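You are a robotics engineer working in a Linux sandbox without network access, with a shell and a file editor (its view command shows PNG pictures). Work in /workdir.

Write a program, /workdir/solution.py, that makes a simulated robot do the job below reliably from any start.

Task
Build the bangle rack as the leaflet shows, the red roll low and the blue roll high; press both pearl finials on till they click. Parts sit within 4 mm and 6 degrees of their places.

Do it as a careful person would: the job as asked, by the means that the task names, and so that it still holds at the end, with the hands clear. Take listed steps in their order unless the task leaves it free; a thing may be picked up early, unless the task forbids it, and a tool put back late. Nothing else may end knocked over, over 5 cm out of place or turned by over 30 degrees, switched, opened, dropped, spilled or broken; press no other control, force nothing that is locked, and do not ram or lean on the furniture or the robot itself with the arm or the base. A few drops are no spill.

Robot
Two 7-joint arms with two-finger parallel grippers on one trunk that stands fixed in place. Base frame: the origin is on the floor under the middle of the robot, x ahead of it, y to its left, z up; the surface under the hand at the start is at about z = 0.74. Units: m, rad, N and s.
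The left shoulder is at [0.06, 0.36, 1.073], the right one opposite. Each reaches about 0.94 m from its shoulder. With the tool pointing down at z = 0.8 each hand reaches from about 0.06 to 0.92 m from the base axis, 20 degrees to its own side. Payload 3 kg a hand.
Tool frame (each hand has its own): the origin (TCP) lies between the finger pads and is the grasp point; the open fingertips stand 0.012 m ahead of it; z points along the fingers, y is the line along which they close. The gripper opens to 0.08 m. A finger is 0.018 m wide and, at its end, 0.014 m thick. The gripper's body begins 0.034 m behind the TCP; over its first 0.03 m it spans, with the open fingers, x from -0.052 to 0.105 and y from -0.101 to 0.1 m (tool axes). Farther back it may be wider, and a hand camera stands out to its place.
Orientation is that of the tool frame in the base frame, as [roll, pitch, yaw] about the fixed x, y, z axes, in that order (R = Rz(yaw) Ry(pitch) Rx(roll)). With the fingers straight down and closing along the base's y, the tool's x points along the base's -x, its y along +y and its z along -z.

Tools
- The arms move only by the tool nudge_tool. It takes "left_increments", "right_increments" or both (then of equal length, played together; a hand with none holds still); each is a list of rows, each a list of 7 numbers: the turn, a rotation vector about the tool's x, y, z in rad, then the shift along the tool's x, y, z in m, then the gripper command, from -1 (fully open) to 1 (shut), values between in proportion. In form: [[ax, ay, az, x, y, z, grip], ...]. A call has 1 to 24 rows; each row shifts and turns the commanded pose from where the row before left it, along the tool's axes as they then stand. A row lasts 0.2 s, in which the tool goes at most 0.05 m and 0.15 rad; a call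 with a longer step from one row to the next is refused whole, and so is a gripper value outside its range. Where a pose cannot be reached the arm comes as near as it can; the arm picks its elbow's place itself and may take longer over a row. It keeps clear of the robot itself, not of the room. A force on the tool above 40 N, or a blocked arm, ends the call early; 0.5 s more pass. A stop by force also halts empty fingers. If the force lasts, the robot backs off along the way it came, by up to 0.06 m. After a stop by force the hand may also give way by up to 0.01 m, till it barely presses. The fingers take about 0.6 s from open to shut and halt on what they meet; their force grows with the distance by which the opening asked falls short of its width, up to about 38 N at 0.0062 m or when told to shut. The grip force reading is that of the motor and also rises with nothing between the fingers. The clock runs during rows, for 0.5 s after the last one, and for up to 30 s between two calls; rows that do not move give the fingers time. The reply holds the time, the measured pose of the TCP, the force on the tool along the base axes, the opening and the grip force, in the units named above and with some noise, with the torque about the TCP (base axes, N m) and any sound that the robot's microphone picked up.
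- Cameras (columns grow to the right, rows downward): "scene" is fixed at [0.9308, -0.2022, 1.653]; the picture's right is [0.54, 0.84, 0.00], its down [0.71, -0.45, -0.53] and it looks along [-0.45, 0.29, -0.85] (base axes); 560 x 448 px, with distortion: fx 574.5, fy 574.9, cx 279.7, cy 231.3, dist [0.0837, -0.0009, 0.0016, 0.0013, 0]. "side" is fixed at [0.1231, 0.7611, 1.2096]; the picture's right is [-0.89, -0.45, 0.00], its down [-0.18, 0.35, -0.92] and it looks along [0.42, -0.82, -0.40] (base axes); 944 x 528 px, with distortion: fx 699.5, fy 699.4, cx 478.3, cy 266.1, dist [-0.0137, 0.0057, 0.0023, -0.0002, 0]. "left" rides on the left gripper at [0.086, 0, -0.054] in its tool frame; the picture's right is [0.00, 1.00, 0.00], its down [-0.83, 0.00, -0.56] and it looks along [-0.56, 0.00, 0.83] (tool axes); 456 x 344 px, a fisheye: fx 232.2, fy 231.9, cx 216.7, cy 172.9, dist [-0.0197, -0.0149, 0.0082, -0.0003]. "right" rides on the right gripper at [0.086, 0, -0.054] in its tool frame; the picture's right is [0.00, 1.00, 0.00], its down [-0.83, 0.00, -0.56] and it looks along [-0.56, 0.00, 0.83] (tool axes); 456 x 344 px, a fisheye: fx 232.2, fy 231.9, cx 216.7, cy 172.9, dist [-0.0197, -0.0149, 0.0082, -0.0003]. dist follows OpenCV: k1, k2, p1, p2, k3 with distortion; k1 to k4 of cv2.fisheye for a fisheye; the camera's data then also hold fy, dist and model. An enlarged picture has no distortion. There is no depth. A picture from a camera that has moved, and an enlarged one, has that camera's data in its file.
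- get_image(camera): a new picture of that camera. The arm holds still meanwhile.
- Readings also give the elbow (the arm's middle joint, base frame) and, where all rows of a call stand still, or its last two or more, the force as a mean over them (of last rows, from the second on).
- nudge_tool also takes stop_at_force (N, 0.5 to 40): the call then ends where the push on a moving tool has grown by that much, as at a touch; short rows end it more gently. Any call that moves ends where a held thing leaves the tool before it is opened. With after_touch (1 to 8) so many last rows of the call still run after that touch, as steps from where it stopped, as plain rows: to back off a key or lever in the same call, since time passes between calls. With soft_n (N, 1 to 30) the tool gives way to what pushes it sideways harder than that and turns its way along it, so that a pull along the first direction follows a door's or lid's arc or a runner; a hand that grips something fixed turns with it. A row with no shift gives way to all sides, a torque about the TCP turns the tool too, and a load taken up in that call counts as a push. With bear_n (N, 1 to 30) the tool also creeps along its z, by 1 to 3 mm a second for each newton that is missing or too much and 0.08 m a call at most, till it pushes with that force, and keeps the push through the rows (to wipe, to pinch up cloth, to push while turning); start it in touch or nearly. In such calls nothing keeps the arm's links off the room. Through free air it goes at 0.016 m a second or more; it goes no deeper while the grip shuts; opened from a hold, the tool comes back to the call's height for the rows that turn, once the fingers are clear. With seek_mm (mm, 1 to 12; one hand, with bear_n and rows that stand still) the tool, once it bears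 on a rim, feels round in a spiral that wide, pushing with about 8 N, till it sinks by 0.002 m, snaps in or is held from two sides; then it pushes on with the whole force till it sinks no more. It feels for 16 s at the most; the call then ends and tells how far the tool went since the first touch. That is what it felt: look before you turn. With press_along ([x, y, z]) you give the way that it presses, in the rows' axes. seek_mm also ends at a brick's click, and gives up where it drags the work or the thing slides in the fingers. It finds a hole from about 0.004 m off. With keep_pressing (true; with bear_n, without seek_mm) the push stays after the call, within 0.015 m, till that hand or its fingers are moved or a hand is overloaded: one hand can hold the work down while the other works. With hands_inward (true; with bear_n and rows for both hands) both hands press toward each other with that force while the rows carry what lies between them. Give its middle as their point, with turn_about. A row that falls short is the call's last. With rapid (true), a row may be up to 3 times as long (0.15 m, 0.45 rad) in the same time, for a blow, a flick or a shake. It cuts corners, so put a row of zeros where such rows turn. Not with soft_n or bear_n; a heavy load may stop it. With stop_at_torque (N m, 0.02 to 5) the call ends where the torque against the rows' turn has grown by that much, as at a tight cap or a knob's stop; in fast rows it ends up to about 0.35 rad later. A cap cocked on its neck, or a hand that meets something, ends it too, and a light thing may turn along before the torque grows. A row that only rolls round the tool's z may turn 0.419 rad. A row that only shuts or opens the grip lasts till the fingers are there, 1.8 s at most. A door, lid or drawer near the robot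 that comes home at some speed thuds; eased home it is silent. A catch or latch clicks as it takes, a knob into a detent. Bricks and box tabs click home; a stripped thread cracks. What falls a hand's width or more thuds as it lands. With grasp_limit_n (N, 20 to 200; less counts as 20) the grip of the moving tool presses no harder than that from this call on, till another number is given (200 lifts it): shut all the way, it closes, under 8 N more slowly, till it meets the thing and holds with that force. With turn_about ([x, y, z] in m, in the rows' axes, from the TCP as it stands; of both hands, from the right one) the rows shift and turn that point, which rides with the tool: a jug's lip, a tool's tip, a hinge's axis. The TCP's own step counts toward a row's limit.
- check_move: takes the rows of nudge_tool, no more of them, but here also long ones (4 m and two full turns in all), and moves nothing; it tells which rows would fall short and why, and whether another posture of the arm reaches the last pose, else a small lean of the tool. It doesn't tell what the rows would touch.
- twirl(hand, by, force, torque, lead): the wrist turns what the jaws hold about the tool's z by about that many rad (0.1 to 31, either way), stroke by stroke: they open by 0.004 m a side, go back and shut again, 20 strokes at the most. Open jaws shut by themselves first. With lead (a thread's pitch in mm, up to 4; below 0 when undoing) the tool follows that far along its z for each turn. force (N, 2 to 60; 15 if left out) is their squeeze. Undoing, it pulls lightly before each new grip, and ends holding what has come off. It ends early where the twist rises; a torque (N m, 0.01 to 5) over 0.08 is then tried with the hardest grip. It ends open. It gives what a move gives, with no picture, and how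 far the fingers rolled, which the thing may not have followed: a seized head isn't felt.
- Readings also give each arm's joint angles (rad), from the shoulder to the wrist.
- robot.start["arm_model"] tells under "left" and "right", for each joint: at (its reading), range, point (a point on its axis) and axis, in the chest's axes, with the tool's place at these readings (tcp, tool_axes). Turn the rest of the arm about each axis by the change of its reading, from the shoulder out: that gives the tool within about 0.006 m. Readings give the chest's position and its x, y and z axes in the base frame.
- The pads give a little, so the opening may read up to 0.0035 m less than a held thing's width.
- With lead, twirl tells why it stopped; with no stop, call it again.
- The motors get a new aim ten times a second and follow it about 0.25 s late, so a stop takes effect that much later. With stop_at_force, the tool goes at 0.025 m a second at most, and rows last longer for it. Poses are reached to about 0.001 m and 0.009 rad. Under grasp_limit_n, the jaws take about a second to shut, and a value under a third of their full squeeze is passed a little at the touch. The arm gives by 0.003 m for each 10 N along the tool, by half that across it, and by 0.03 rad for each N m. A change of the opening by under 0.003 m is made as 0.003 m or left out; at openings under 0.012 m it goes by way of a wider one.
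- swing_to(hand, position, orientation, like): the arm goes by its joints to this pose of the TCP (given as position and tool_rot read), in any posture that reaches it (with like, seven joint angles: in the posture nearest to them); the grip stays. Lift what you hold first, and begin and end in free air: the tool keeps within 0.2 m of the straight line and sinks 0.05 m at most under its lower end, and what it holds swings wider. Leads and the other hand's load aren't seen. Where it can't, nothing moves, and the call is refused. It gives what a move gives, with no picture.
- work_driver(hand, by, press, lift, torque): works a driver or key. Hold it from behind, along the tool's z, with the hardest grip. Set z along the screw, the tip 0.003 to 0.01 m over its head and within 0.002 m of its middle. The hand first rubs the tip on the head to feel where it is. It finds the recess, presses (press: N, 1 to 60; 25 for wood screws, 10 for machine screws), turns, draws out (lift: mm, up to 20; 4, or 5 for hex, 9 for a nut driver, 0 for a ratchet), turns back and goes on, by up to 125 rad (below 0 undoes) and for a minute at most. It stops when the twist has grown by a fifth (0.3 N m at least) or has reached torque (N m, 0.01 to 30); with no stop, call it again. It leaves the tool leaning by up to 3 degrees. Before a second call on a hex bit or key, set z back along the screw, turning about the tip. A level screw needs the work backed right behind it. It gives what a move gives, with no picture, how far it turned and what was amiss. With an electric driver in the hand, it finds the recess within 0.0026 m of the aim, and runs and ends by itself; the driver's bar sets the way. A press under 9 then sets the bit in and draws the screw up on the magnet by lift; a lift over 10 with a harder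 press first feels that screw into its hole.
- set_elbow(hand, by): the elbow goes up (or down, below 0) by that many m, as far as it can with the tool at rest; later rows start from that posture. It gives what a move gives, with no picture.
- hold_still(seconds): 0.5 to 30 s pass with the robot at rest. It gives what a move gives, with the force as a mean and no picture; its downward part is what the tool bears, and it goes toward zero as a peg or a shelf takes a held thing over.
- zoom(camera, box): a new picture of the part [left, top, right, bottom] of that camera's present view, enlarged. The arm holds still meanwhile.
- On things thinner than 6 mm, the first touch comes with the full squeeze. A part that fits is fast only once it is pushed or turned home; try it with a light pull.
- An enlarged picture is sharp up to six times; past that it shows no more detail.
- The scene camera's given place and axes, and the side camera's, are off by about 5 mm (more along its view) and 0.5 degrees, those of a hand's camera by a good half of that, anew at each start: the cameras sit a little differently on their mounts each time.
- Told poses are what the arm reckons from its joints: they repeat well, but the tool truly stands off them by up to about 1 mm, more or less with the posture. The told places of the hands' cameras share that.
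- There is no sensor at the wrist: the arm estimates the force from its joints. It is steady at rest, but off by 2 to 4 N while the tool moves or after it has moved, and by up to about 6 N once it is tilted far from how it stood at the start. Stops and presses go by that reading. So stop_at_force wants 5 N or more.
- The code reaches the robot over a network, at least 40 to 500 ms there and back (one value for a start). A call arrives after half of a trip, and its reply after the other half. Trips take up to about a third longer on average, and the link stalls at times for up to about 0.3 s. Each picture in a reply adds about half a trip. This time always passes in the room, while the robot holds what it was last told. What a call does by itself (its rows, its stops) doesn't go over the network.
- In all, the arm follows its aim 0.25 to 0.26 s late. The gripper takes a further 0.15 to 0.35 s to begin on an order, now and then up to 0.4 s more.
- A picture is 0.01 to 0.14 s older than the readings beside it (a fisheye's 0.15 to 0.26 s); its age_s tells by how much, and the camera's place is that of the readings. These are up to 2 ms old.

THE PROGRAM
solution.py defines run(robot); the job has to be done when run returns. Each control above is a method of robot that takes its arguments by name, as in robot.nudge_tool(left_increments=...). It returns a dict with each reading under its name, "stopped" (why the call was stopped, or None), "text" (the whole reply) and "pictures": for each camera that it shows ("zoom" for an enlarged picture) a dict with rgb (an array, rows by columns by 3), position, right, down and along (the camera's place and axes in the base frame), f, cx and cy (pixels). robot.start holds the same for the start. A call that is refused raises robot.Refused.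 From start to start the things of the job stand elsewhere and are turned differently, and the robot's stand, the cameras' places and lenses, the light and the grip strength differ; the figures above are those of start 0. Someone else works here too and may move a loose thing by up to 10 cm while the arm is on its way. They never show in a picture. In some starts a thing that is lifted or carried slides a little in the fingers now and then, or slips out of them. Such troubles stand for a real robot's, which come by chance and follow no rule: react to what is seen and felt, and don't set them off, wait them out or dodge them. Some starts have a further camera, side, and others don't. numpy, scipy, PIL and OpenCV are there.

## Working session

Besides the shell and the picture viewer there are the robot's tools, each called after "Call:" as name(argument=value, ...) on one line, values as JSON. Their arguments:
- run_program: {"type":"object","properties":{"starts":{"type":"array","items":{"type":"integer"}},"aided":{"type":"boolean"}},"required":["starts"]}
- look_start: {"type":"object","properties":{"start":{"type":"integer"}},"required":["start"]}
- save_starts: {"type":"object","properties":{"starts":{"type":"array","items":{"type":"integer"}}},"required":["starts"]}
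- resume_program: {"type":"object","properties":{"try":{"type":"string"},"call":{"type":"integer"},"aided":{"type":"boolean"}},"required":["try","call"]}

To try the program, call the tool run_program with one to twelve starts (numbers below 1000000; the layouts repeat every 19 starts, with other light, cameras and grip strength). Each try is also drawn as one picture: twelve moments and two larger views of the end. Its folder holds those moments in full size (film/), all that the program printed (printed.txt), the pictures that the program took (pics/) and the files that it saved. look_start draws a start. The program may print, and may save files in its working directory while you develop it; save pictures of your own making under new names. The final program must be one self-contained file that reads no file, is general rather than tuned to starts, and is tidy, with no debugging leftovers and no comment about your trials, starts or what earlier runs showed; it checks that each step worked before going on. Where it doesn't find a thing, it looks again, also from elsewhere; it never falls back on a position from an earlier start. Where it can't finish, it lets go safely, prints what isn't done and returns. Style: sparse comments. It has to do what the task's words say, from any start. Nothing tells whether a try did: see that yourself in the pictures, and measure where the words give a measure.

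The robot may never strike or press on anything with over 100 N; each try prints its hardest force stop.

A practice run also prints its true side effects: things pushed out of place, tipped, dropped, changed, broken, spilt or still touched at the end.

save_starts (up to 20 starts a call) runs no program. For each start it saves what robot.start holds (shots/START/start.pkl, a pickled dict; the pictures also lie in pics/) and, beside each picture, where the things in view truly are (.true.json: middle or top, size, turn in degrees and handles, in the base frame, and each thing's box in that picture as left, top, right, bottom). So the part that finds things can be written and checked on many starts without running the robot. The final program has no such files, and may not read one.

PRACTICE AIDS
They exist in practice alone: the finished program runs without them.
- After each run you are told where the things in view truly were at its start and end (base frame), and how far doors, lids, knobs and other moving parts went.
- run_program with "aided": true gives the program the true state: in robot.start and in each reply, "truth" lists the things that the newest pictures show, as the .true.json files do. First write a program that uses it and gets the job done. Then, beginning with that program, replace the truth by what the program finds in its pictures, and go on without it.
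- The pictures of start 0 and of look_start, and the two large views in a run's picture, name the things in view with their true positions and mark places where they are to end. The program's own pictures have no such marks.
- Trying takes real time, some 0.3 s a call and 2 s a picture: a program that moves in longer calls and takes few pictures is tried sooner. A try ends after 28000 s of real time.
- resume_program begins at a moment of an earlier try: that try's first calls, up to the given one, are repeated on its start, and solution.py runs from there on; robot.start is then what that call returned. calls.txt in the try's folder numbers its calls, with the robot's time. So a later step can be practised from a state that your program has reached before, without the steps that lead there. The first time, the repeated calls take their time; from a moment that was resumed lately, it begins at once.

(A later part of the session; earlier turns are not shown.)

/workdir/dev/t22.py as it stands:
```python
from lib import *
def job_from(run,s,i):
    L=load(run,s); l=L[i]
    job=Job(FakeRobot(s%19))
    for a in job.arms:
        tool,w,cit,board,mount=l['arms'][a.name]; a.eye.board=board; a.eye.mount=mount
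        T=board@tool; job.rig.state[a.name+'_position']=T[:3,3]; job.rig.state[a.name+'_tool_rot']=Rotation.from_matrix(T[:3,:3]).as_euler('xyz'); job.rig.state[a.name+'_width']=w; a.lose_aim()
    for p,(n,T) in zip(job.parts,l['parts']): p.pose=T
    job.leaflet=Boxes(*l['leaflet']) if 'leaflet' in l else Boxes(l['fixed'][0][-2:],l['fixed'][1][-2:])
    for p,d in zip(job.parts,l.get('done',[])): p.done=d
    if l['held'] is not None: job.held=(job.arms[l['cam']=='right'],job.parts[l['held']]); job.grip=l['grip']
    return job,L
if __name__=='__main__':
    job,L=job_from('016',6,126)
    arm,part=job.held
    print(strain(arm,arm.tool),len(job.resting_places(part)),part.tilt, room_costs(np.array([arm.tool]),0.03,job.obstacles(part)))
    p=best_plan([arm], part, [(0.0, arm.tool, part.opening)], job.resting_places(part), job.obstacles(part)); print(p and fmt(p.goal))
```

```bash
cd /workdir/dev; sed -n 331,640p s5_job.py; cat dbg.py dbg2.py
```

```text
            from_above = any(unit(view.place - p)[2] > 0.95 for view, _ in sightings)
            if plainness > 1 or plainness < 0.12 and from_above or len(sightings) > 3 and not 0.25 < plainness < 0.6:
                break
        if len(sightings) < 2 or any(f.pose is not None and part.off([f.pose]) < 12 * MM for f in self.finials if f is not part):
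            return False
        return part.middle[2] - surface_at(part.middle) > 4 * MM and blockers.distance(part.middle[None])[0] < 14 * MM

    def locate(self, part):
        for _ in range(3):
            if part.pose is not None and self.study(part):
                return
            self.search(part)
        raise Trouble('the %s cannot be made out' % part.name)

    # handling

    def confirm(self, arm, part):
        """A last look before the grasp. It is passed over where it has failed once at a place that closer looks upheld."""
        before, middle = part.pose, part.middle
        view = arm.look(middle + (part.points - middle) * 1.1, 60)
        if part.follow(view, self.obstacles(part), 4 * MM) and part.off([before]) < 5 * MM:
            return
        part.pose = before
        if norm(part.missed_at - middle) > 4 * MM:
            part.missed_at = middle
            raise Trouble('the %s is not seen where it lay' % part.name)

    def take(self, part, plan):
        arm, grip, back = plan.arm, inv(part.pose) @ plan.hand, pose((0, 0, -APPROACH))
        part.failed_grasps.append(plan.hand)
        self.travel(arm, raised(plan.hand @ back, 0.015))
        arm.jaws(plan.opening)
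        self.confirm(arm, part)
        hand = part.pose @ grip
        arm.go(hand @ back)
        if arm.touch(hand, 7) and norm(arm.tool[:3, 3] - hand[:3, 3]) > 2.5 * MM:
            arm.go(hand @ back)
            raise Trouble('the fingers met something on the way to the %s' % part.name)
        if not -4.5 * MM < arm.jaws(0) - part.width_in(hand) < 1.5 * MM:
            arm.jaws(plan.opening)
            arm.go(hand @ back)
            raise Trouble('the fingers did not close on the %s' % part.name)
        part.failed_grasps.pop()
        self.held, self.grip = (arm, part), inv(arm.tool) @ part.pose
        self.grip[1, 3] -= (inv(arm.tool) @ hand)[1, 3]
        arm.go(raised(arm.goal, 0.03), step=0.015)
        self.check_hold()

    def check_hold(self):
        """Looks at the held part and brings its pose up to date."""
        arm, part = self.held
        part.pose = arm.tool @ self.grip
        least = 0.5 * part.width_in(arm.tool)
        if arm.width > least:
            near = part.points[norm(part.points - arm.camera_at(arm.tool)[:3, 3], axis=1) < 0.125]
            view = arm.look(near if len(near) else part.points, 90)
            part.pose = arm.tool @ self.grip
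            if part.in_hand(view, arm.tool, self.obstacles(part)):
                self.grip = inv(arm.tool) @ part.pose
        if arm.width < least:
            raise Trouble('the %s slipped out of the fingers' % part.name)

    def bring(self, choices, height):
        """Carries the held part over the best (cost, pose) goal of the first choice that it can, and gives that pose."""
        arm, part = self.held
        part.pose = arm.tool @ self.grip
        for goals in choices:
            plan = best_plan([arm], part, [(0.0, arm.tool, 0.0)], goals, self.obstacles(part))
            if plan:
                vias = way_round(part.middle, plan.goal[:3, 3]) if isinstance(part, Finial) else []
                self.carry(arm, part, raised(plan.goal @ inv(self.grip), height), vias)
                return plan.goal
        raise Trouble('the %s cannot be put down as it is held' % part.name)

    def let_go(self):
        arm, part = self.held
        part.pose = arm.tool @ self.grip
        self.held = None
        arm.jaws(part.width_in(arm.tool) + part.play)
        arm.go(arm.goal @ pose((0, 0, -APPROACH)), step=0.015)

    def set_down(self):
        """At a resting place, or just over one if the fingers stand out too far, or else on the table as it is held."""
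        arm, part = self.held
        places = self.free(part, part.resting_places())
        lowest = min(gripper(0.08).lowest(arm.tool), part.shape.boxes.lowest(part.pose))
        as_held = pose((*-part.middle[:2], MM - lowest)) @ part.pose
        choices = [[(cost, raised(T, up)) for cost, T in places] for up in (0, 3 * MM, 6 * MM)]
        choices.append(self.free(part, [(0, placed(x, y, TABLE, yaw) @ as_held) for x, y in TABLE_SPOTS for yaw in YAWS]))
        goal = self.bring(choices, 0.005 + (0.005 if isinstance(part, Finial) else SAG))
        self.check_hold()
        arm.touch(raised(goal @ inv(self.grip), -0.002), 5)
        self.let_go()

    def seen_goal(self, goal):
        """The goal as this hand's camera finds it from the parts that make it."""
        arm, part = self.held
        ends = [end for end in self.ends if end.done and not isinstance(part, End)]
        if isinstance(part, Finial):
            ends = [end for end in ends if end.side * goal[1, 3] > 0]
        things = [(END, end.goals[0]) for end in ends] or [(PLINTH, np.eye(4))]
        points = np.concatenate([apply(T, shape.points) for shape, T in things])
        near = points[norm(points - goal[:3, 3], axis=1) < (0.04 if isinstance(part, Finial) else 0.1)]
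        view = arm.look(near, 90)
        sigma = [0.0015, 0.0015, 0.0006, 0.003, 0.003, 0.005]
        fit = fit_group([view], things, pose(goal[:3, 3]), sigma, 2 * MM, self.others(*ends))
        self.share = fit.share
        return fit.motion @ goal if fit.share > 0.5 else goal

    def put_in(self, headroom):
        """Brings the held part to the rack and lowers it into its place, by feel if it keeps landing on the rim."""
        arm, part = self.held
        goal = self.bring([[(0, T) for T in part.goals]], part.entry + headroom)
        for by_feel in (False, False, True, True):
            self.check_hold()
            seen = self.seen_goal(goal)
            hand = seen @ inv(self.grip)
            arm.go(raised(hand, max(arm.goal[2, 3] - hand[2, 3], part.entry + 0.005)), raised(hand, part.entry + 0.005))
            self.rig.settle()
            arm.touch(raised(hand, -0.005), 8)
            if by_feel and isinstance(part, (End, Finial)) and arm.tool[2, 3] > hand[2, 3] + 4 * MM:
                arm.seek(10, 3 * MM)
            self.check_hold()
            if part.middle[2] - apply(seen, part.shape.points)[:, 2].mean() < part.sunk or self.clicked():
                return
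            arm.go(raised(arm.tool, 0.012))
        raise Trouble('the %s does not go into its place' % part.name)

    def recover(self):
        """After a trouble: leaves nothing in the fingers and gets the hands up."""
        for arm in self.arms:
            if arm.astray():
                arm.lose_aim()
        if self.held:
            arm, part = self.held
            part.pose = arm.tool @ self.grip
            if arm.width > part.thickness / 2:
                try:
                    arm.go(raised(arm.goal, 0.02))
                    self.check_hold()
                    self.set_down()
                except Trouble:
                    if self.held and arm.width > part.thickness / 2:
                        arm.touch(raised(arm.tool, TABLE - arm.tool[2, 3]), 6)
            if self.held:
                self.held = None
                arm.jaws(arm.width + 0.02)
                part.lose()
        for arm in self.arms:
            arm.rise()

    def free(self, part, places):
        """Those of the (cost, pose) places that no loose part is near."""
        built = [other for other in self.parts if other.done]
        poses = np.array([T for _, T in places])
        gaps = part.shape.boxes.clearance(poses, self.others(part, *built), 0.07)
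        gaps[part.shape.boxes.clearance(poses, self.others(part) + self.leaflet) < -MM] = 0
        return [(cost + 20 * (0.07 - gap), T) for (cost, T), gap in zip(places, gaps) if gap > 0.015]

    def plan(self, part, goals, obstacles):
        grasps = open_grasps(part, part.grasps(), obstacles)
        plan = best_plan(self.arms, part, grasps, goals, obstacles)
        if isinstance(part, Finial) and (plan is None or plan.cost > 2.5 and part.tilt < 0.3):
            grasps += open_grasps(part, tight_grasps(part.middle, obstacles), obstacles)
            plan = best_plan(self.arms, part, grasps, goals, obstacles)
        return plan

    def plan_aside(self, part, built=()):
        """The plan to move the part to a free place, now or once some more parts are built in."""
        obstacles = sum((other.shape.boxes.at(other.goals[0]) for other in built), self.obstacles(part, *built))
        return self.plan(part, self.free(part, part.resting_places()), obstacles)

    def set_aside(self, part):
        plan = self.plan_aside(part)
        if plan is None:
            raise Trouble('there is no room to take the %s' % part.name)
        self.take(part, plan)
        self.set_down()

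    def free_pegs(self):
        sides = [s for s in (1, -1) if not any(f.done and f.middle[1] * s > 0 for f in self.finials)]
        return [placed(PEG[0], s * SLOT_Y, SEAT + END_TOP + PEARL_FLAT, yaw) for s in sides for yaw in YAWS]

    def plan_build(self, part):
        return self.plan(part, [(0, T) for T in part.goals], self.obstacles(part))

    def clear_ahead(self):
        """Moves loose parts out of places where the growing rack would shut them in."""
        for part in self.rolls + self.finials:
            steps = [other for other in self.parts[:min(self.parts.index(part), 5)] if not other.done]
            if part.done or not steps:
                continue
            if part.pose is None:
                self.locate(part)

            def cost_after(count):
                plan = self.plan_aside(part, steps[:count])
                return plan.cost if plan else np.inf

            now = cost_after(0)
            if now + 1 < cost_after(len(steps)) and all(now < cost_after(n) + 0.5 for n in range(1, len(steps))):
                self.locate(part)
                self.set_aside(part)
                self.locate(part)

    def build(self, part):
        for _ in range(5):
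            self.locate(part)
            if self.sits(part):
                return
            plan = self.plan_build(part)
            if plan is None:
                self.set_aside(part)
                continue
            self.take(part, plan)
            self.put_in(SAG)
            self.let_go()
        raise Trouble('the %s does not get into its place' % part.name)

    def sits(self, part):
        part.done = part.off(part.goals) < part.slack
        return part.done

    def mount(self, part):
        """Turns a finial till it stands free on its flat, sets it on a peg and presses it till it clicks."""
        part.goals, forces = self.free_pegs(), [34, 25]
        for _ in range(9):
            self.locate(part)
            self.rig.sounds.clear()
            stands = part.tilt < 0.3 and self.obstacles(part).distance(part.middle[None] + [0, 0, 0.004])[0] > 10 * MM
            plan = self.plan_build(part) if stands else None
            if plan:
                self.take(part, plan)
                self.put_in(0.014)
                if not self.clicked():
                    plan.arm.push(raised(plan.arm.goal, -0.012), 24)
                self.let_go()
            elif part.tilt > 0.3 or part.off(part.goals) > part.slack:
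                self.set_aside(part)
            elif forces:
                self.press_on(part, forces.pop())
            else:
                print('a finial is pressed on its peg, but no click was heard')
                break
            if self.clicked():
                break
        else:
            raise Trouble('a finial does not get onto its peg')
        part.pose, part.done = min(part.goals, key=lambda T: part.off([T])), True
        self.rig.sounds.clear()

    def press_on(self, part, force):
        peg = min(part.goals, key=lambda T: part.off([T]))[:3, 3]
        tops = [hand_pose(peg + [0, 0, PEARL_R + TIP], yaw) for yaw in YAWS[::3]]
        arm, top = min(product(self.arms, tops), key=lambda option: strain(*option) + option[0].parked)
        self.travel(arm, raised(top, 0.02))
        arm.jaws(0)
        arm.push(raised(top, -0.014), force)
        arm.go(raised(top, 0.02))

    def clicked(self):
        return any(word in sound for sound in self.rig.sounds for word in ('snap', 'click'))

    def inspect(self):
        """Looks the rack over, more closely where in doubt, and marks the parts that have left their places."""
        view = self.overview((0.03, 0), np.concatenate([part.points for part in self.parts]) * [1.15, 1.15, 1])
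        for part in self.parts:
            before = part.pose
            if not (view and part.follow(view, self.obstacles(part), 3 * MM) and self.sits(part)):
                part.pose = before
                part.done = self.study(part) and self.sits(part)

    def attempt(self, step, tries):
        for count in range(1, tries + 1):
            try:
                if count > 1:
                    self.recover()
                return step()
            except MISHAPS as trouble:
                print('trouble:', trouble)
        raise Trouble('gave up after %d tries' % tries)

    def complete(self, parts):
        for part in parts:
            if isinstance(part, Finial):
                self.attempt(lambda: self.mount(part), 6)
            else:
                self.attempt(self.clear_ahead, 4)
                self.attempt(lambda: self.build(part), 6)
            print('done:', part.name)

    def run(self):
        self.attempt(self.find_board, 2)
        for arm in self.arms:
            self.attempt(lambda: self.calibrate(arm), 3)
        self.attempt(self.survey, 3)
        self.complete(self.parts)
        self.attempt(self.inspect, 2)
        self.complete([part for part in self.parts[2:] if not part.done])


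def run(robot):
    job = Job(robot)
    for step in [job.run, job.recover] + [arm.park for arm in job.arms]:
        try:
            step()
        except MISHAPS as trouble:
            print('stopped:', trouble)
    missing = [part.name for part in job.parts if not part.done]
    print('not done: ' + ', '.join(missing) if missing else 'the rack is built')


import pickle as _pickle, time as _time
LOG = []
def fmt(T):
    return '%s %s' % (np.round(T[:3, 3] * 1e3, 1), np.round(turn_of(T) * 1e3))
class Spy:
    def __init__(self, robot):
        self._r = robot; self.start = robot.start; self.Refused = robot.Refused; self.n = 0; self.truth = robot.start.get('truth')
    def __getattr__(self, name):
        def f(**k):
            self.n += 1
            if self.n > 1100: raise RuntimeError('too many calls')
            r = getattr(self._r, name)(**k)
            if r.get('truth'): self.truth = r['truth']
            if name not in ('zoom', 'get_image', 'check_move'):
                known = ('t:', 'left_', 'right_', 'chest', 'stops so far', 'left joints allow', 'right joints allow')
                extra = [l for l in r['text'].split('\n') if not l.startswith(known)]
                if extra and not (len(extra) == 1 and 'as much as was asked' in extra[0]): note('   #%d' % self.n, name, [e.replace("the force on the tool changed by as much as was asked; the commanded pose now lies on the row's line, as far along as the tool got", 'TOUCH') for e in extra])
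            return r
        return f
_picture = Rig.picture
def _logged(self, eye, box=None):
    v = _picture(self, eye, box)
    LOG.append(dict(n=getattr(self.robot, 'n', 0), cam=eye.name, picture=v.picture, told=v.told, board=eye.board.copy(), mount=eye.mount.copy(), hands=(v.hands.frames, v.hands.halves),
                    arms={a.name: (a.tool, a.width, a.camera_in_tool, a.eye.board.copy(), a.eye.mount.copy()) for a in self.arms}, truth=getattr(self.robot, 'truth', None)))
    return v
Rig.picture = _logged
def save_log():
    _pickle.dump(LOG, open('log.pkl', 'wb'))
_out = []
def note(*a):
    _out.append(' '.join(str(x) for x in a))
def save_notes():
    open('notes.txt', 'w').write('\n'.join(_out) + '\n')
import traceback as _tb
_J = {}
def _truth_err(part):
    job = _J['job']; tr = job.rig.robot.truth
    if not tr or part.pose is None or 'P' not in _J: return ''
    key = {End: 'rack end', Rail: 'tie rail', BangleRoll: 'bangle roll', Finial: 'pearl finial'}[type(part)]
    c = apply(part.pose, {End: (0.005, 0, 0.0705), Rail: (0, 0, 0.014)}.get(type(part), (0, 0, 0)))
    ts = [(np.array(t['centre']) - _J['P'], t) for t in tr if t['name'] == key]
    if not ts: return 'est %s no truth' % np.round(c * 1e3, 1)
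    p, t = min(ts, key=lambda x: norm(x[0] - c))
    return 'est %s err %s yaw %s tilt %s' % (np.round(c * 1e3, 1), np.round((c - p) * 1e3, 1), t['yaw'], t['tilt'])
def _wrap(cls, name, after):
    f = getattr(cls, name)
    def g(self, *a, **k):
        t0 = _time.process_time()
        r = f(self, *a, **k)
        s = after(self, r, *a)
        dt = _time.process_time() - t0
        if s is not None: note('#%d t%.0f %s %s%s' % (_J['job'].rig.robot.n, _J['job'].rig.state['t'], name, s, ' cpu%.1f' % dt if dt > 1.5 else ''))
        return r
    setattr(cls, name, g)
def _p(part): return '%s L%d sh %.2f %s' % (part.name, len(LOG) - 1, getattr(part, 'share', -1), _truth_err(part)) if 'job' in _J else None
def _plan(p): return None if p is None else '%s c%.2f hand %s w%.3f to %s t%.0f' % (p.arm.name, p.cost, np.round(p.arm.coordinates(p.hand) * [1e3, 1e3, 1e3, 1, 1, 1], 1), p.opening, np.round(p.goal[:2, 3] * 1e3), np.degrees(np.arccos(p.goal[2, 2].clip(-1, 1))))
def _hold(job):
    a, part = job.held
    return '%s tool %s F %s w %.4f grip %s' % (_p(part), np.round(a.tool[:3, 3] * 1e3, 1), a.force, a.width, np.round(job.grip[:3, 3] * 1e3, 1))
_wrap(Job, 'spot', lambda s, r, part, *a: '%s %s' % (r, _p(part)))
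_wrap(Job, 'study', lambda s, r, part: None if isinstance(part, Finial) else '%s %s off %.1f' % (r, _p(part), part.off(part.goals) * 1e3))
_wrap(Job, 'study_finial', lambda s, r, part: '%s %s hole %s' % (r, _p(part), None if part.pose is None else np.round(np.degrees(part.tilt))))
_take = Job.take
def _take2(self, part, plan):
    note('#%d take %s %s' % (self.rig.robot.n, part.name, _plan(plan))); return _take(self, part, plan)
Job.take = _take2
_wrap(Job, 'clear_ahead', lambda s, r: '')
_wrap(Job, 'check_hold', lambda s, r: _hold(s))
_wrap(Arm, 'touch', lambda s, r, *a: '%s tool %s F %s' % (r, np.round(s.tool[:3, 3] * 1e3, 1), s.force))
_wrap(Job, 'seen_goal', lambda s, r, goal: 'L%d sh %.2f shift %s' % (len(LOG) - 1, s.share, np.round((r[:3, 3] - goal[:3, 3]) * 1e3, 1)))
_wrap(Job, 'recover', lambda s, r: '')
_wrap(Job, 'inspect', lambda s, r: str([p.done for p in s.parts]))
_wrap(Job, 'confirm', lambda s, r, arm, part: _p(part))
_wrap(Job, 'press_on', lambda s, r, *a: '')
_wrap(Job, 'bring', lambda s, r, *a: fmt(r))
_wrap(Arm, 'push', lambda s, r, T, f: '%s tool %s F %s' % (r, np.round(s.tool[:3, 3] * 1e3, 1), s.force) if f > 10 else None)
_wrap(Arm, 'calibrate', lambda s, r: '%s sh %.2f board %s' % (s.name, r.share, fmt(pose(-_J.get('P', np.zeros(3))) @ s.eye.board)))
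_wrap(Arm, 'seek', lambda s, r, *a: 'tool %s' % np.round(s.tool[:3, 3] * 1e3, 1))
_fh = find_hole
def find_hole(sg, b):
    r = _fh(sg, b); p, miss = meeting(sg)
    note('      hole n%d tilt %.0f dark %.3f h %.1f miss %.1f' % (len(sg), np.degrees(np.arccos(-r[0][2])), r[1], (p[2] - surface_at(p)) * 1e3, miss * 1e3)); return r
_init = Job.__init__
def _init2(self, robot):
    _init(self, robot); _J['job'] = self
    for t in robot.truth or []:
        if t['name'] == 'rack plinth': _J['P'] = np.array(t['centre']) - [0, 0, 0.011]
Job.__init__ = _init2
_pic2 = Rig.picture
def _pic3(self, eye, box=None):
    v = _pic2(self, eye, box)
    job = _J['job']
    LOG[-1].update(parts=[(p.name, None if p.pose is None else p.pose.copy()) for p in job.parts], P=_J.get('P'), fixed=(job.obstacles(*job.parts).frames, job.obstacles(*job.parts).halves), leaflet=(job.leaflet.frames, job.leaflet.halves), done=[p.done for p in job.parts], held=job.held and job.parts.index(job.held[1]), grip=getattr(job, 'grip', None))
    note_elbow(self)
    return v
Rig.picture = _pic3
def note_elbow(rig):
    for a in rig.arms:
        e = a.read('elbow')
        if abs(e[1]) > 0.53: note('ELBOW', a.name, e, a.read('joint angles'))
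_print = print
_said = []
def print(*a):
    note('>>', *a)
    if len(a) > 1 and isinstance(a[1], Exception) and not isinstance(a[1], Trouble): note(''.join(_tb.format_exception(a[1])))
    _said.append(' '.join(str(x) for x in a))
_run = run
def run(robot):
    np.set_printoptions(suppress=True, linewidth=200)
    try: _run(Spy(robot))
    except Exception: note(_tb.format_exc()); _print(_tb.format_exc()[-500:])
    finally:
        save_notes(); save_log()
        _print(' | '.join(s[:70] for s in _said if not s.startswith('done'))[-400:])
```

```bash
cd /workdir; ls runs | tail -15; grep -n "" runs/017_start9/notes.txt | sed -n '/take finial/,$p' | head -60
```

```text
016_start7
016_start8
016_start9
017_start0
017_start1
017_start12
017_start15
017_start16
017_start17
017_start171
017_start18
017_start190
017_start6
017_start8
017_start9
83:#314 take finial right c0.48 hand [  -7.4 -216.9   13.3    0.     0.     0. ] w0.034 to [ 60. -75.] t0
84:#320 t456 confirm finial L68 sh -1.00 est [  -7.7 -217.     8.3] err [-0.7 -0.   0.3] yaw 15.0 tilt 0
85:#322 t460 touch False tool [  -7.4 -216.9   13.8] F [-0.7  0.   0.1]
86:#326 t463 check_hold finial L69 sh 1.00 est [  -6.7 -216.9   38.4] err [ 0.3  0.1 -0.6] yaw 14.0 tilt 5 tool [  -7.4 -217.    43.3] F [-0.8  0.6  0.1] w 0.0165 grip [-0.7  0.1  4.9]
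87:   #327 nudge_tool ['heard: thud, thud, thud, thud', 'stopped in row 4 (right hand): the held thing left the tool; the commanded pose is now the measured one']
88:>> trouble: the right hand was stopped: stopped in row 4 (right hand): the held thing left the tool; the commanded pose is now the measured one
89:#329 t467 recover 
90:#333 t471 spot False finial L70 sh 1.00 
91:#336 t474 spot False finial L71 sh 1.00 
92:#343 t482 study_finial False finial L73 sh 1.00 est [-331.1  -38.3   -4. ] err [-200.1   93.7  -12. ] yaw -139.0 tilt 0 hole 0.0
93:#348 t489 study_finial False finial L74 sh 1.00 est [-227.2  116.4   -4. ] err [-96.2 248.4 -12. ] yaw -139.0 tilt 0 hole 0.0
94:#353 t496 study_finial False finial L75 sh 1.00 est [-333.1 -138.1   -4. ] err [-202.1   -6.1  -12. ] yaw -139.0 tilt 0 hole 0.0
95:#356 t498 study_finial False finial L76 sh 1.00 est [-331.1 -162.6   -4. ] err [-200.1  -30.6  -12. ] yaw -139.0 tilt 0 hole 0.0
96:#356 t498 spot False finial L76 sh 1.00 
97:#364 t507 study_finial False finial L78 sh 1.00 est [-322.2 -265.7   -4. ] err [-191.2 -133.7  -12. ] yaw -139.0 tilt 0 hole 0.0
98:#364 t507 spot False finial L78 sh 1.00 
99:#369 t516 spot False finial L79 sh 1.00 
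100:#373 t523 spot False finial L80 sh 1.00 
101:#381 t535 study_finial False finial L82 sh 1.00 est [-333.   140.1   -4. ] err [-202.   272.1  -12. ] yaw -139.0 tilt 0 hole 0.0
102:#386 t541 study_finial False finial L83 sh 1.00 est [-231.3  382.3   -4. ] err [-100.3  514.3  -12. ] yaw -139.0 tilt 0 hole 0.0
103:#392 t550 study_finial False finial L84 sh 1.00 est [-331.  -132.6   -4. ] err [-200.    -0.6  -12. ] yaw -139.0 tilt 0 hole 0.0
104:#397 t557 study_finial False finial L85 sh 1.00 est [-255.7  355.9   -4. ] err [-124.7  487.9  -12. ] yaw -139.0 tilt 0 hole 0.0
105:#397 t557 spot False finial L85 sh 1.00 
106:#406 t571 study_finial False finial L87 sh 1.00 est [ 196.3 -177.1   -4. ] err [327.3 -45.1 -12. ] yaw -139.0 tilt 0 hole 0.0
107:#406 t571 spot False finial L87 sh 1.00 
108:#411 t578 study_finial False finial L88 sh 1.00 est [-318.   237.3   -4. ] err [-187.   369.3  -12. ] yaw -139.0 tilt 0 hole 0.0 cpu3.4
109:#415 t587 study_finial False finial L89 sh 1.00 est [-169.4  609.8   -4. ] err [-38.4 741.8 -12. ] yaw -139.0 tilt 0 hole 0.0
110:#415 t587 study_finial False finial L89 sh 1.00 est [-316.   280.1   -4. ] err [-185.   412.1  -12. ] yaw -139.0 tilt 0 hole 0.0 cpu3.8
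111:#418 t593 study_finial False finial L90 sh 1.00 est [-79.9 617.9  -4. ] err [ 51.1 749.9 -12. ] yaw -139.0 tilt 0 hole 0.0
112:#418 t593 spot False finial L90 sh 1.00  cpu7.5
113:#422 t598 spot False finial L91 sh 1.00 
114:>> trouble: the finial is not to be found
115:#422 t598 recover 
116:#426 t604 spot False finial L92 sh 1.00 
117:#429 t607 spot False finial L93 sh 1.00 
118:#436 t615 study_finial False finial L95 sh 1.00 est [-331.1  -40.4   -4. ] err [-200.1   91.6  -12. ] yaw -139.0 tilt 0 hole 0.0
119:#441 t622 study_finial False finial L96 sh 1.00 est [-225.2  116.4   -4. ] err [-94.2 248.4 -12. ] yaw -139.0 tilt 0 hole 0.0
120:#446 t628 study_finial False finial L97 sh 1.00 est [-333.1 -138.1   -4. ] err [-202.1   -6.1  -12. ] yaw -139.0 tilt 0 hole 0.0
121:#449 t630 study_finial False finial L98 sh 1.00 est [-331.1 -162.6   -4. ] err [-200.1  -30.6  -12. ] yaw -139.0 tilt 0 hole 0.0
122:#449 t630 spot False finial L98 sh 1.00 
123:#457 t640 study_finial False finial L100 sh 1.00 est [-322.2 -265.7   -4. ] err [-191.2 -133.7  -12. ] yaw -139.0 tilt 0 hole 0.0
124:#457 t640 spot False finial L100 sh 1.00 
125:#467 t657 study_finial False finial L102 sh 1.00 est [ -32.3 -139.3    8. ] err [98.7 -7.3  0. ] yaw -139.0 tilt 0 hole 0.0
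126:#467 t657 spot False finial L102 sh 1.00 
127:#471 t662 spot False finial L103 sh 1.00 
128:#479 t673 study_finial False finial L105 sh 1.00 est [-333.   140.1   -4. ] err [-202.   272.1  -12. ] yaw -139.0 tilt 0 hole 0.0
129:#482 t675 study_finial False finial L106 sh 1.00 est [-333.   109.6   -4. ] err [-202.   241.6  -12. ] yaw -139.0 tilt 0 hole 0.0
130:#487 t682 study_finial False finial L107 sh 1.00 est [-329.  -130.6   -4. ] err [-198.     1.4  -12. ] yaw -139.0 tilt 0 hole 0.0
131:#492 t690 study_finial False finial L108 sh 1.00 est [-231.3  386.4   -4. ] err [-100.3  518.4  -12. ] yaw -139.0 tilt 0 hole 0.0
132:#492 t690 spot False finial L108 sh 1.00 
133:#501 t704 study_finial False finial L110 sh 1.00 est [ 198.4 -179.1   -4. ] err [329.4 -47.1 -12. ] yaw -139.0 tilt 0 hole 0.0
134:#501 t704 spot False finial L110 sh 1.00 
135:#506 t710 study_finial False finial L111 sh 1.00 est [-320.   235.3   -4. ] err [-189.   367.3  -12. ] yaw -139.0 tilt 0 hole 0.0 cpu3.1
136:#506 t710 study_finial False finial L111 sh 1.00 est [-318.   263.8   -4. ] err [-187.   395.8  -12. ] yaw -139.0 tilt 0 hole 0.0 cpu3.3
137:#510 t723 study_finial False finial L112 sh 1.00 est [-169.4  605.7   -4. ] err [-38.4 737.7 -12. ] yaw -139.0 tilt 0 hole 0.0
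138:#515 t730 study_finial False finial L113 sh 1.00 est [-311.9   31.8   -4. ] err [-180.9  163.8  -12. ] yaw -139.0 tilt 0 hole 0.0
139:#515 t730 spot False finial L113 sh 1.00  cpu6.7
140:#519 t736 spot False finial L114 sh 1.00 
141:>> trouble: the finial is not to be found
142:#519 t736 recover 
```

```bash
cd /workdir; grep -n "" runs/017_start12/notes.txt | sed -n '/done: blue/,$p' | cut -c1-220 | head -120
```

```text
93:>> done: blue roll
94:      hole n2 tilt 69 dark 0.000 h 8.2 miss 0.2
95:#359 t569 study_finial True finial L76 sh -1.00 est [ 93.2 125.1   8.2] err [0.2 0.1 0.2] yaw 34.0 tilt 0 hole 0.0
96:#359 take finial left c1.11 hand [ 95.8 125.1  15.3   0.    0.    0.4] w0.034 to [60. 75.] t0
97:#365 t579 confirm finial L77 sh -1.00 est [ 92.8 124.7   8.2] err [-0.2 -0.3  0.2] yaw 34.0 tilt 0
98:#367 t584 touch False tool [ 95.1 124.8  15.6] F [-0.6 -0.5 -0.2]
99:#371 t587 check_hold finial L78 sh 1.00 est [ 93.2 124.9  37. ] err [ 0.2 -0.1  0. ] yaw 34.0 tilt 0 tool [ 95.3 124.8  45. ] F [-1.1 -0.8 -1.3] w 0.0164 grip [-0.8  0.   8.3]
100:#372 t591 bring [ 60.  75. 144.] [0. 0. 0.]
101:#374 t592 check_hold finial L79 sh 1.00 est [ 60.7  75.1 166.4] err [ 0.7  0.1 -0.6] yaw 34.0 tilt 0 tool [ 62.7  75.  174.5] F [-1.3  0.5 -1.2] w 0.0164 grip [-0.9  0.1  8.3]
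102:#375 t592 seen_goal L80 sh 1.00 shift [0.5 0.4 0. ]
103:#379 t599 touch True tool [ 63.5  74.9 153.9] F [ 0.4  0.4 -0.7]
104:#381 t600 check_hold finial L81 sh 1.00 est [ 60.8  75.4 145.8] err [ 0.8  0.4 -0.2] yaw 34.0 tilt 0 tool [ 62.7  75.3 154. ] F [-0.1  0.  -1.7] w 0.0164 grip [-1.   0.1  8.4]
105:   #382 nudge_tool ['heard: snap', 'stopped in row 5 (left hand): TOUCH']
106:#382 t602 push True tool [ 63.8  74.1 151.7] F [-1.1  0.2 -0.9]
107:>> done: finial
108:      hole n2 tilt 117 dark 1.820 h 10.3 miss 0.4
109:#395 t623 study_finial True finial L83 sh -1.00 est [-194.8 -163.9   -1.7] err [-0.8  0.1  2.3] yaw 98.0 tilt 120 hole 120.0
110:#395 take finial right c6.63 hand [-192.1 -163.4    4.8    0.2    0.     0.4] w0.034 to [ -30. -350.] t78
111:#401 t637 confirm finial L84 sh -1.00 est [-194.5 -164.    -1.7] err [-0.5 -0.   2.3] yaw 98.0 tilt 120
112:#403 t642 touch False tool [-191.9 -162.2    4.8] F [ 0.2  0.5 -0.6]
113:#407 t645 check_hold finial L85 sh 1.00 est [-196.1 -163.1   26.4] err [-0.1 -0.1  0.4] yaw 85.0 tilt 117 tool [-192.1 -162.5   34.8] F [-0.7  0.1 -0.5] w 0.0160 grip [0.5 0.2 9.3]
114:#408 t650 bring [ -30. -350.   -3.] [-1054. -1054. -1301.]
115:#410 t651 check_hold finial L86 sh 1.00 est [ -30.  -350.     6.9] err [ 0.  -1.  -0.1] yaw -177.0 tilt 75 tool [ -29.7 -353.1   16. ] F [0.3 1.3 0.8] w 0.0160 grip [-0.   0.4  9.6]
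116:#412 t654 touch True tool [ -29.5 -352.6    6.2] F [ 0.3 -0.5  1.5]
117:      hole n2 tilt 75 dark 0.709 h 10.4 miss 0.5
118:      hole n3 tilt 94 dark 1.402 h 9.4 miss 0.8
119:#429 t680 study_finial True finial L89 sh 1.00 est [ -30.2 -348.8   -2.6] err [ 0.8 -0.8  0.4] yaw -178.0 tilt 77 hole 94.0
120:#429 take finial right c6.28 hand [ -29.9 -346.1    3.8    1.5   -0.     0.4] w0.034 to [ -30. -350.] t78
121:#433 t686 confirm finial L90 sh 1.00 est [ -30.4 -348.6   -2.6] err [ 0.6 -0.6  0.4] yaw -178.0 tilt 77
122:#435 t691 touch False tool [ -30.1 -345.7    3.7] F [ 2.5 -0.5 -0.9]
123:#439 t694 check_hold finial L91 sh 0.79 est [ -30.7 -348.    27. ] err [ 0.3 -0.  -1. ] yaw -178.0 tilt 78 tool [ -30.4 -346.    33.9] F [ 1.7 -0.5 -2. ] w 0.0162 grip [-0.9  0.1  7.2]
124:#440 t696 bring [ -30. -350.   -3.] [-1054. -1054. -1301.]
125:#442 t698 check_hold finial L92 sh 0.95 est [ -30.3 -349.4    6.3] err [ 0.7  0.6 -0.7] yaw -167.0 tilt 62 tool [ -30.1 -349.9   13.9] F [-0.6  0.1  0.8] w 0.0162 grip [-1.5  0.2  7.5]
126:#444 t701 touch False tool [ -29.2 -350.     3.5] F [0.1 1.1 4.7]
127:      hole n2 tilt 73 dark 0.917 h 10.2 miss 0.4
128:      hole n3 tilt 98 dark 1.456 h 9.6 miss 0.6
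129:#461 t727 study_finial True finial L95 sh 0.95 est [ -28.9 -348.7   -2.4] err [ 1.1 -0.7  0.6] yaw -173.0 tilt 77 hole 98.0
130:#461 take finial right c6.36 hand [ -29.  -347.5    3.3    1.6   -0.     0.2] w0.034 to [ -30. -350.] t78
131:#465 t733 confirm finial L96 sh 0.95 est [ -29.5 -349.1   -2.4] err [ 0.5 -1.1  0.6] yaw -173.0 tilt 77
132:#467 t737 touch False tool [ -29.7 -346.9    2.8] F [0.8 0.  0.9]
133:#471 t741 check_hold finial L97 sh 1.00 est [ -29.5 -349.1   27.7] err [ 0.5 -1.1 -0.3] yaw -174.0 tilt 77 tool [ -29.4 -347.7   33.1] F [ 1.  -1.4 -1. ] w 0.0162 grip [0.2 0.2 5.5]
134:#472 t743 bring [ -30. -350.   -3.] [-1054. -1054. -1301.]
135:#474 t744 check_hold finial L98 sh 1.00 est [ -30.1 -349.6    7.4] err [ 0.9 -0.6  0.4] yaw -170.0 tilt 58 tool [ -29.9 -350.7   13.1] F [0.7 0.7 0. ] w 0.0162 grip [-0.3  0.2  5.8]
136:#476 t748 touch True tool [ -30.2 -350.8    2.7] F [-0.6  1.4  0.6]
137:      hole n2 tilt 75 dark 0.780 h 10.6 miss 0.3
138:      hole n3 tilt 94 dark 1.432 h 9.4 miss 0.7
139:#493 t774 study_finial True finial L101 sh 1.00 est [ -29.4 -347.2   -2.6] err [ 0.6 -1.2  0.4] yaw -177.0 tilt 77 hole 94.0
140:#493 take finial right c6.28 hand [ -29.2 -344.4    3.9    1.5   -0.     0.4] w0.034 to [ -30. -350.] t78
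141:#497 t780 confirm finial L102 sh 1.00 est [ -29.7 -347.    -2.6] err [ 0.3 -1.   0.4] yaw -177.0 tilt 77
142:#499 t784 touch False tool [ -29.5 -344.3    3.5] F [ 2.1  0.1 -0.6]
143:#503 t788 check_hold finial L103 sh 0.95 est [ -30.  -346.3   26. ] err [ 1.  -0.3 -1. ] yaw -177.0 tilt 78 tool [ -29.7 -344.3   33.3] F [ 0.4  0.2 -2.1] w 0.0162 grip [-1.   0.1  7.5]
144:#504 t790 bring [ -30. -350.   -3.] [-1054. -1054. -1301.]
145:#506 t791 check_hold finial L104 sh 0.95 est [ -30.4 -349.5    6.1] err [ 0.6  0.5 -0.9] yaw -166.0 tilt 61 tool [ -30.2 -350.    14. ] F [-0.3  0.8 -0.2] w 0.0162 grip [-1.5  0.2  7.8]
146:#508 t795 touch True tool [ -29.3 -350.1    3.8] F [-1.1  1.2  0.5]
147:      hole n2 tilt 73 dark 0.869 h 10.0 miss 0.4
148:      hole n3 tilt 98 dark 1.411 h 9.3 miss 0.6
149:#525 t821 study_finial True finial L107 sh 0.95 est [ -29.  -348.6   -2.7] err [ 1.  -0.6  0.3] yaw -172.0 tilt 77 hole 98.0
150:#525 take finial right c6.36 hand [ -29.1 -347.4    3.     1.6   -0.     0.2] w0.034 to [ -30. -350.] t78
151:#529 t827 confirm finial L108 sh 0.95 est [ -29.3 -349.    -2.7] err [ 0.7 -1.   0.3] yaw -172.0 tilt 77
152:#531 t831 touch False tool [ -29.3 -347.3    3.2] F [ 0.6 -0.9  0. ]
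153:#535 t835 check_hold finial L109 sh 1.00 est [ -29.6 -348.2   26.9] err [ 0.4 -0.2 -0.1] yaw -172.0 tilt 78 tool [ -29.5 -347.4   32.4] F [ 0.9 -0.1 -0.7] w 0.0162 grip [-0.4  0.2  5.5]
154:#536 t837 bring [ -30. -350.   -3.] [-1054. -1054. -1301.]
155:#538 t838 check_hold finial L110 sh 1.00 est [ -30.1 -349.3    6.5] err [ 0.9 -0.3 -0.5] yaw -167.0 tilt 58 tool [ -29.9 -350.8   12.2] F [0.4 1.  0.7] w 0.0162 grip [-0.8  0.3  5.8]
156:#540 t842 touch True tool [ -29.8 -351.4    2.4] F [-0.3 -1.2  0.2]
157:      hole n2 tilt 75 dark 0.764 h 10.1 miss 0.5
158:      hole n3 tilt 95 dark 1.432 h 9.4 miss 0.7
159:#557 t868 study_finial True finial L113 sh 1.00 est [ -29.8 -347.4   -2.6] err [ 1.2 -0.4  0.4] yaw -174.0 tilt 77 hole 95.0
160:#557 take finial right c6.29 hand [ -29.8 -344.6    3.8    1.6    0.     0.4] w0.034 to [ -30. -350.] t78
161:#561 t874 confirm finial L114 sh 1.00 est [ -30.  -347.3   -2.6] err [ 1.  -0.3  0.4] yaw -174.0 tilt 77
162:#563 t878 touch False tool [ -30.3 -344.9    3.3] F [0.8 1.2 0.9]
163:#567 t882 check_hold finial L115 sh 1.00 est [ -30.7 -346.6   27.2] err [ 0.3  0.4 -0.8] yaw -176.0 tilt 78 tool [ -30.6 -344.5   33.4] F [ 0.8  0.4 -1.3] w 0.0164 grip [-0.5  0.1  6.5]
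164:#568 t884 bring [ -30. -350.   -3.] [-1054. -1054. -1301.]
165:#570 t885 check_hold finial L116 sh 1.00 est [ -29.9 -350.     6.8] err [ 1.1  1.  -1.2] yaw -171.0 tilt 61 tool [ -29.7 -350.2   13.5] F [ 0.7 -0.6  0.2] w 0.0164 grip [-0.9  0.2  6.6]
166:#572 t889 touch False tool [ -29.5 -350.2    2.6] F [ 1.7 -1.9  3.4]
167:      hole n2 tilt 72 dark 0.874 h 10.3 miss 0.3
168:      hole n3 tilt 97 dark 1.515 h 9.3 miss 0.7
169:#589 t915 study_finial True finial L119 sh 1.00 est [ -28.7 -348.8   -2.7] err [ 1.3 -0.8  0.3] yaw -178.0 tilt 77 hole 97.0
170:#589 take finial right c6.35 hand [ -28.5 -347.6    3.     1.4   -0.     0.2] w0.034 to [ -30. -350.] t78
171:#593 t920 confirm finial L120 sh 1.00 est [ -28.9 -349.    -2.7] err [ 1.1 -1.   0.3] yaw -178.0 tilt 77
172:#595 t925 touch False tool [ -28.3 -347.9    3.2] F [ 1.4 -0.4  1.6]
173:#599 t928 check_hold finial L121 sh 1.00 est [ -29.1 -348.    28.1] err [ 0.9 -0.   0.1] yaw 179.0 tilt 81 tool [ -28.9 -347.4   32.9] F [ 1.8  0.6 -1.6] w 0.0164 grip [-0.4  0.2  4.9]
174:#600 t931 bring [ -30. -350.   -3.] [-1054. -1054. -1301.]
175:#602 t932 check_hold finial L122 sh 1.00 est [ -30.1 -350.3    7.4] err [ 0.9 -0.3  0.4] yaw -166.0 tilt 62 tool [ -29.9 -351.5   12.3] F [0.9 0.6 0.5] w 0.0164 grip [-0.6  0.2  5. ]
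176:#604 t936 touch True tool [ -29.3 -351.1    1.8] F [-0.1  0.3  1.1]
177:      hole n2 tilt 76 dark 0.703 h 10.4 miss 0.3
178:      hole n3 tilt 95 dark 1.273 h 9.4 miss 0.7
179:#621 t962 study_finial True finial L125 sh 1.00 est [ -28.1 -347.8   -2.6] err [ 0.9 -0.8  0.4] yaw -171.0 tilt 77 hole 95.0
180:#621 take finial right c6.29 hand [ -28.1 -344.5    5.2    1.6    0.     0.4] w0.034 to [ -30. -350.] t78
181:#625 t967 confirm finial L126 sh 1.00 est [ -28.4 -347.7   -2.6] err [ 0.6 -0.7  0.4] yaw -171.0 tilt 77
182:#627 t972 touch False tool [ -29.1 -343.7    5.2] F [ 2.5 -0.2  0.9]
183:#631 t975 check_hold finial L127 sh 1.00 est [ -28.5 -347.5   27.5] err [ 0.5  0.5 -0.5] yaw -173.0 tilt 78 tool [ -28.4 -344.1   35.3] F [ 2.  -0.1 -2.4] w 0.0162 grip [0.1 0.1 8.5]
184:#632 t977 bring [ -30. -350.   -3.] [-1054. -1054. -1301.]
185:#634 t978 check_hold finial L128 sh 0.95 est [ -30.7 -349.8    6.3] err [ 0.3  0.2 -0.7] yaw -169.0 tilt 61 tool [ -30.5 -349.3   15.1] F [ 1.9 -0.1  0.5] w 0.0162 grip [-0.4  0.2  8.8]
186:#636 t982 touch True tool [ -30.7 -349.4    4.9] F [-0.6 -0.6  0.1]
187:      hole n2 tilt 75 dark 0.884 h 10.1 miss 0.4
188:      hole n3 tilt 75 dark 1.447 h 9.2 miss 0.6
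189:#653 t1008 study_finial True finial L131 sh 0.95 est [ -28.5 -349.1   -2.8] err [ 0.5 -1.1  0.2] yaw -176.0 tilt 77 hole 78.0
190:#653 take finial right c1.19 hand [ -28.3 -344.4    4.3    1.5   -0.     0.6] w0.034 to [ -30. -350.] t21
191:#657 t1014 confirm finial L132 sh 0.95 est [ -28.9 -348.7   -2.8] err [ 0.1 -0.7  0.2] yaw -176.0 tilt 77
192:#659 t1019 touch False tool [ -28.8 -343.6    4.8] F [ 1.5 -0.5 -0.6]
193:#663 t1022 check_hold finial L133 sh 0.93 est [ -28.4 -348.9   27.5] err [ 0.6  0.1 -0.5] yaw -177.0 tilt 78 tool [ -28.2 -344.    34.7] F [ 2.3  0.1 -2. ] w 0.0162 grip [0.2 0.1 8.7]
194:#664 t1026 bring [ -30.  -350.    -3.5] [ -288.  -288. -1552.]
195:#666 t1027 check_hold finial L134 sh 1.00 est [ -29.5 -350.     6.9] err [ 0.5 -1.  -0.1] yaw -165.0 tilt 21 tool [ -29.3 -353.5   15. ] F [0.9 0.8 0.1] w 0.0162 grip [0.1 0.2 8.9]
196:#668 t1030 touch True tool [ -29.9 -352.9    5.2] F [0.1 0.6 1.6]
197:>> trouble: a finial does not get onto its peg
198:#671 t1035 recover 
199:      hole n2 tilt 66 dark 0.000 h 9.0 miss 0.4
200:#680 t1050 study_finial True finial L136 sh 1.00 est [ -29.3 -353.4   -3. ] err [1.7 0.6 1. ] yaw -163.0 tilt 0 hole 0.0
201:#680 take finial right c0.73 hand [ -29.3 -353.4    1.3    2.6    0.     0. ] w0.034 to [ 60. -75.] t0
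202:#684 t1056 confirm finial L137 sh 1.00 est [ -29.3 -354.8   -3. ] err [ 1.7 -0.8  1. ] yaw -163.0 tilt 0
203:#686 t1061 touch False tool [ -29.3 -354.6    1.1] F [0.6 0.1 1.5]
204:#690 t1064 check_hold finial L138 sh 1.00 est [ -30.7 -354.2   25.6] err [ 0.3 -0.2 -0.4] yaw -163.0 tilt 0 tool [ -29.7 -354.6   31. ] F [0.2 0.  0.4] w 0.0170 grip [-1.1  0.2  5.4]
205:#691 t1069 bring [ 60. -75. 144.] [0. 0. 0.]
206:#693 t1070 check_hold finial L139 sh 1.00 est [ 59.9 -75.2 166.5] err [-0.1 -0.2 -0.5] yaw -163.0 tilt 0 tool [ 60.6 -75.3 171.5] F [1.6 0.7 1.2] w 0.0170 grip [-0.6  0.3  5. ]
207:#694 t1070 seen_goal L140 sh 0.83 shift [-0.9  0.3  0. ]
208:#698 t1076 touch True tool [ 60.  -75.  151.2] F [1.7 0.2 1.1]
209:#700 t1078 check_hold finial L141 sh 1.00 est [ 59.5 -74.9 146.3] err [-0.5 -0.9  0.3] yaw -163.0 tilt 0 tool [ 60.1 -75.  151.2] F [1.5 0.3 1.1] w 0.0170 grip [-0.5  0.3  5. ]
210:   #701 nudge_tool ['heard: snap']
211:#701 t1080 push False tool [ 61.8 -72.9 149.4] F [-0.3 -0.9 21.7]
212:>> done: finial
```

```bash
cd /workdir; ls runs/017_start9 | head; sed -n 318,332p runs/017_start9/calls.txt | cut -c1-300; grep -l "held thing left" runs/*/notes.txt | tr '\n' ' '; cat dev/lib.py; cat dev/t32.py
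```

```text
calls.txt
film
film.png
log.pkl
notes.txt
pics
printed.txt
solution.py
318 455.3 s nudge_tool
319 456.4 s hold_still
320 456.4 s zoom
321 457.3 s nudge_tool
322 460.2 s nudge_tool
323 461.4 s nudge_tool
324 462.4 s nudge_tool
325 463.4 s hold_still
326 463.5 s zoom
327 464.8 s nudge_tool
328 466.0 s nudge_tool
329 467.4 s nudge_tool
330 469.0 s nudge_tool
331 470.4 s nudge_tool
332 471.4 s hold_still
runs/010_start152/notes.txt runs/010_start190/notes.txt runs/011_start190/notes.txt runs/013_start19/notes.txt runs/015_start1/notes.txt runs/015_start2/notes.txt runs/016_start17/notes.txt runs/017_start1/notes.txt runs/017_start16/notes.txt runs/017_start17/notes.txt runs/017_start171/notes.txt runs/017_start9/notes.txt import pickle,json,time,glob,sys
for _f in ['/workdir/dev/'+n+'.py' for n in 's1_geom s2_see s2b_find s3_arm s4_parts s5_job'.split()]: exec(compile(open(_f).read(),_f,'exec'))
np.set_printoptions(suppress=True,linewidth=200)
def fmt(T): return '%s %s' % (np.round(T[:3, 3] * 1e3, 1), np.round(turn_of(T) * 1e3))
def log_of(run): return pickle.load(open(glob.glob(f'/workdir/runs/{run}*/log.pkl')[0],'rb'))
def view_of(l,eye=None):
    if eye is None:
        eye=Eye(l['cam'],None); eye.board=l['board']; eye.mount=l['mount']
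    v=View(eye,l['picture'],Boxes(*l['hands']),l.get('told'))
    return v
def sheet(ims,cols,name='/workdir/dev/v.png',size=None):
    ims=[np.clip(i,0,255).astype(np.uint8) for i in ims]
    if size: ims=[cv2.resize(i,(int(i.shape[1]*size/i.shape[0]),size),interpolation=cv2.INTER_AREA) for i in ims]
    h=max(i.shape[0] for i in ims); w=max(i.shape[1] for i in ims)
    ims=[np.pad(i,((0,h-i.shape[0]),(0,w-i.shape[1]),(0,0))) for i in ims]
    while len(ims)%cols: ims.append(ims[0]*0)
    cv2.imwrite(name,np.vstack([np.hstack(ims[i:i+cols]) for i in range(0,len(ims),cols)])[:,:,::-1])
def draw(v,items,up=1):
    im=cv2.resize(v.rgb.astype(np.uint8),None,fx=up,fy=up,interpolation=cv2.INTER_CUBIC)
    for sh,T in items:
        eye=apply(inv(T),v.place); P=sh.outline(eye)[0]; P=P[sh.visible(eye)]
        for q in v.project(apply(T,P)):
            if abs(q).max()<3000: cv2.circle(im,tuple(np.round(((q+0.5)*up-0.5)*16).astype(int)),16,(0,255,0),-1,cv2.LINE_AA,4)
    return im
class FakeRobot:
    def __init__(s,n): s.start=pickle.load(open(f'/workdir/shots/{n}/start.pkl','rb'))
def truth_of(n): return json.load(open(glob.glob(f'/workdir/shots/{n}/**/*scene.true.json',recursive=True)[0]))
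def load(run,s): return pickle.load(open(f'/workdir/runs/{run}_start{s}/log.pkl','rb'))
from t22 import *
job,L=job_from('017',6,88); f=job.finials[1]; bl=job.obstacles(f)
sg=[(view_of(L[i]),) for i in (86,87,88)]
sg=[(v,find_ball(v,f.middle,0.012,bl)) for v, in sg]
for v,m in sg: print(np.round(unit(v.place-m),2), np.round(m*1e3,1))
src=open('s2b_find.py').read(); src=src[src.index('def find_hole'):src.index('def find_leaflet')].replace("    return ways[score.argmax()], score.max()","    return ways,score")
exec(src)
S=[find_hole([x],bl) for x in sg]; ways=S[0][0]; tot=sum(s for _,s in S); best=ways[tot.argmax()]; az=np.arctan2(best[1],best[0]); print(best)
for t in range(60,125,5):
    w=np.array([np.sin(np.radians(t))*np.cos(az),np.sin(np.radians(t))*np.sin(az),-np.cos(np.radians(t))]); k=(ways@w).argmax(); print(t,[round(float(s[k]),2) for _,s in S])
```

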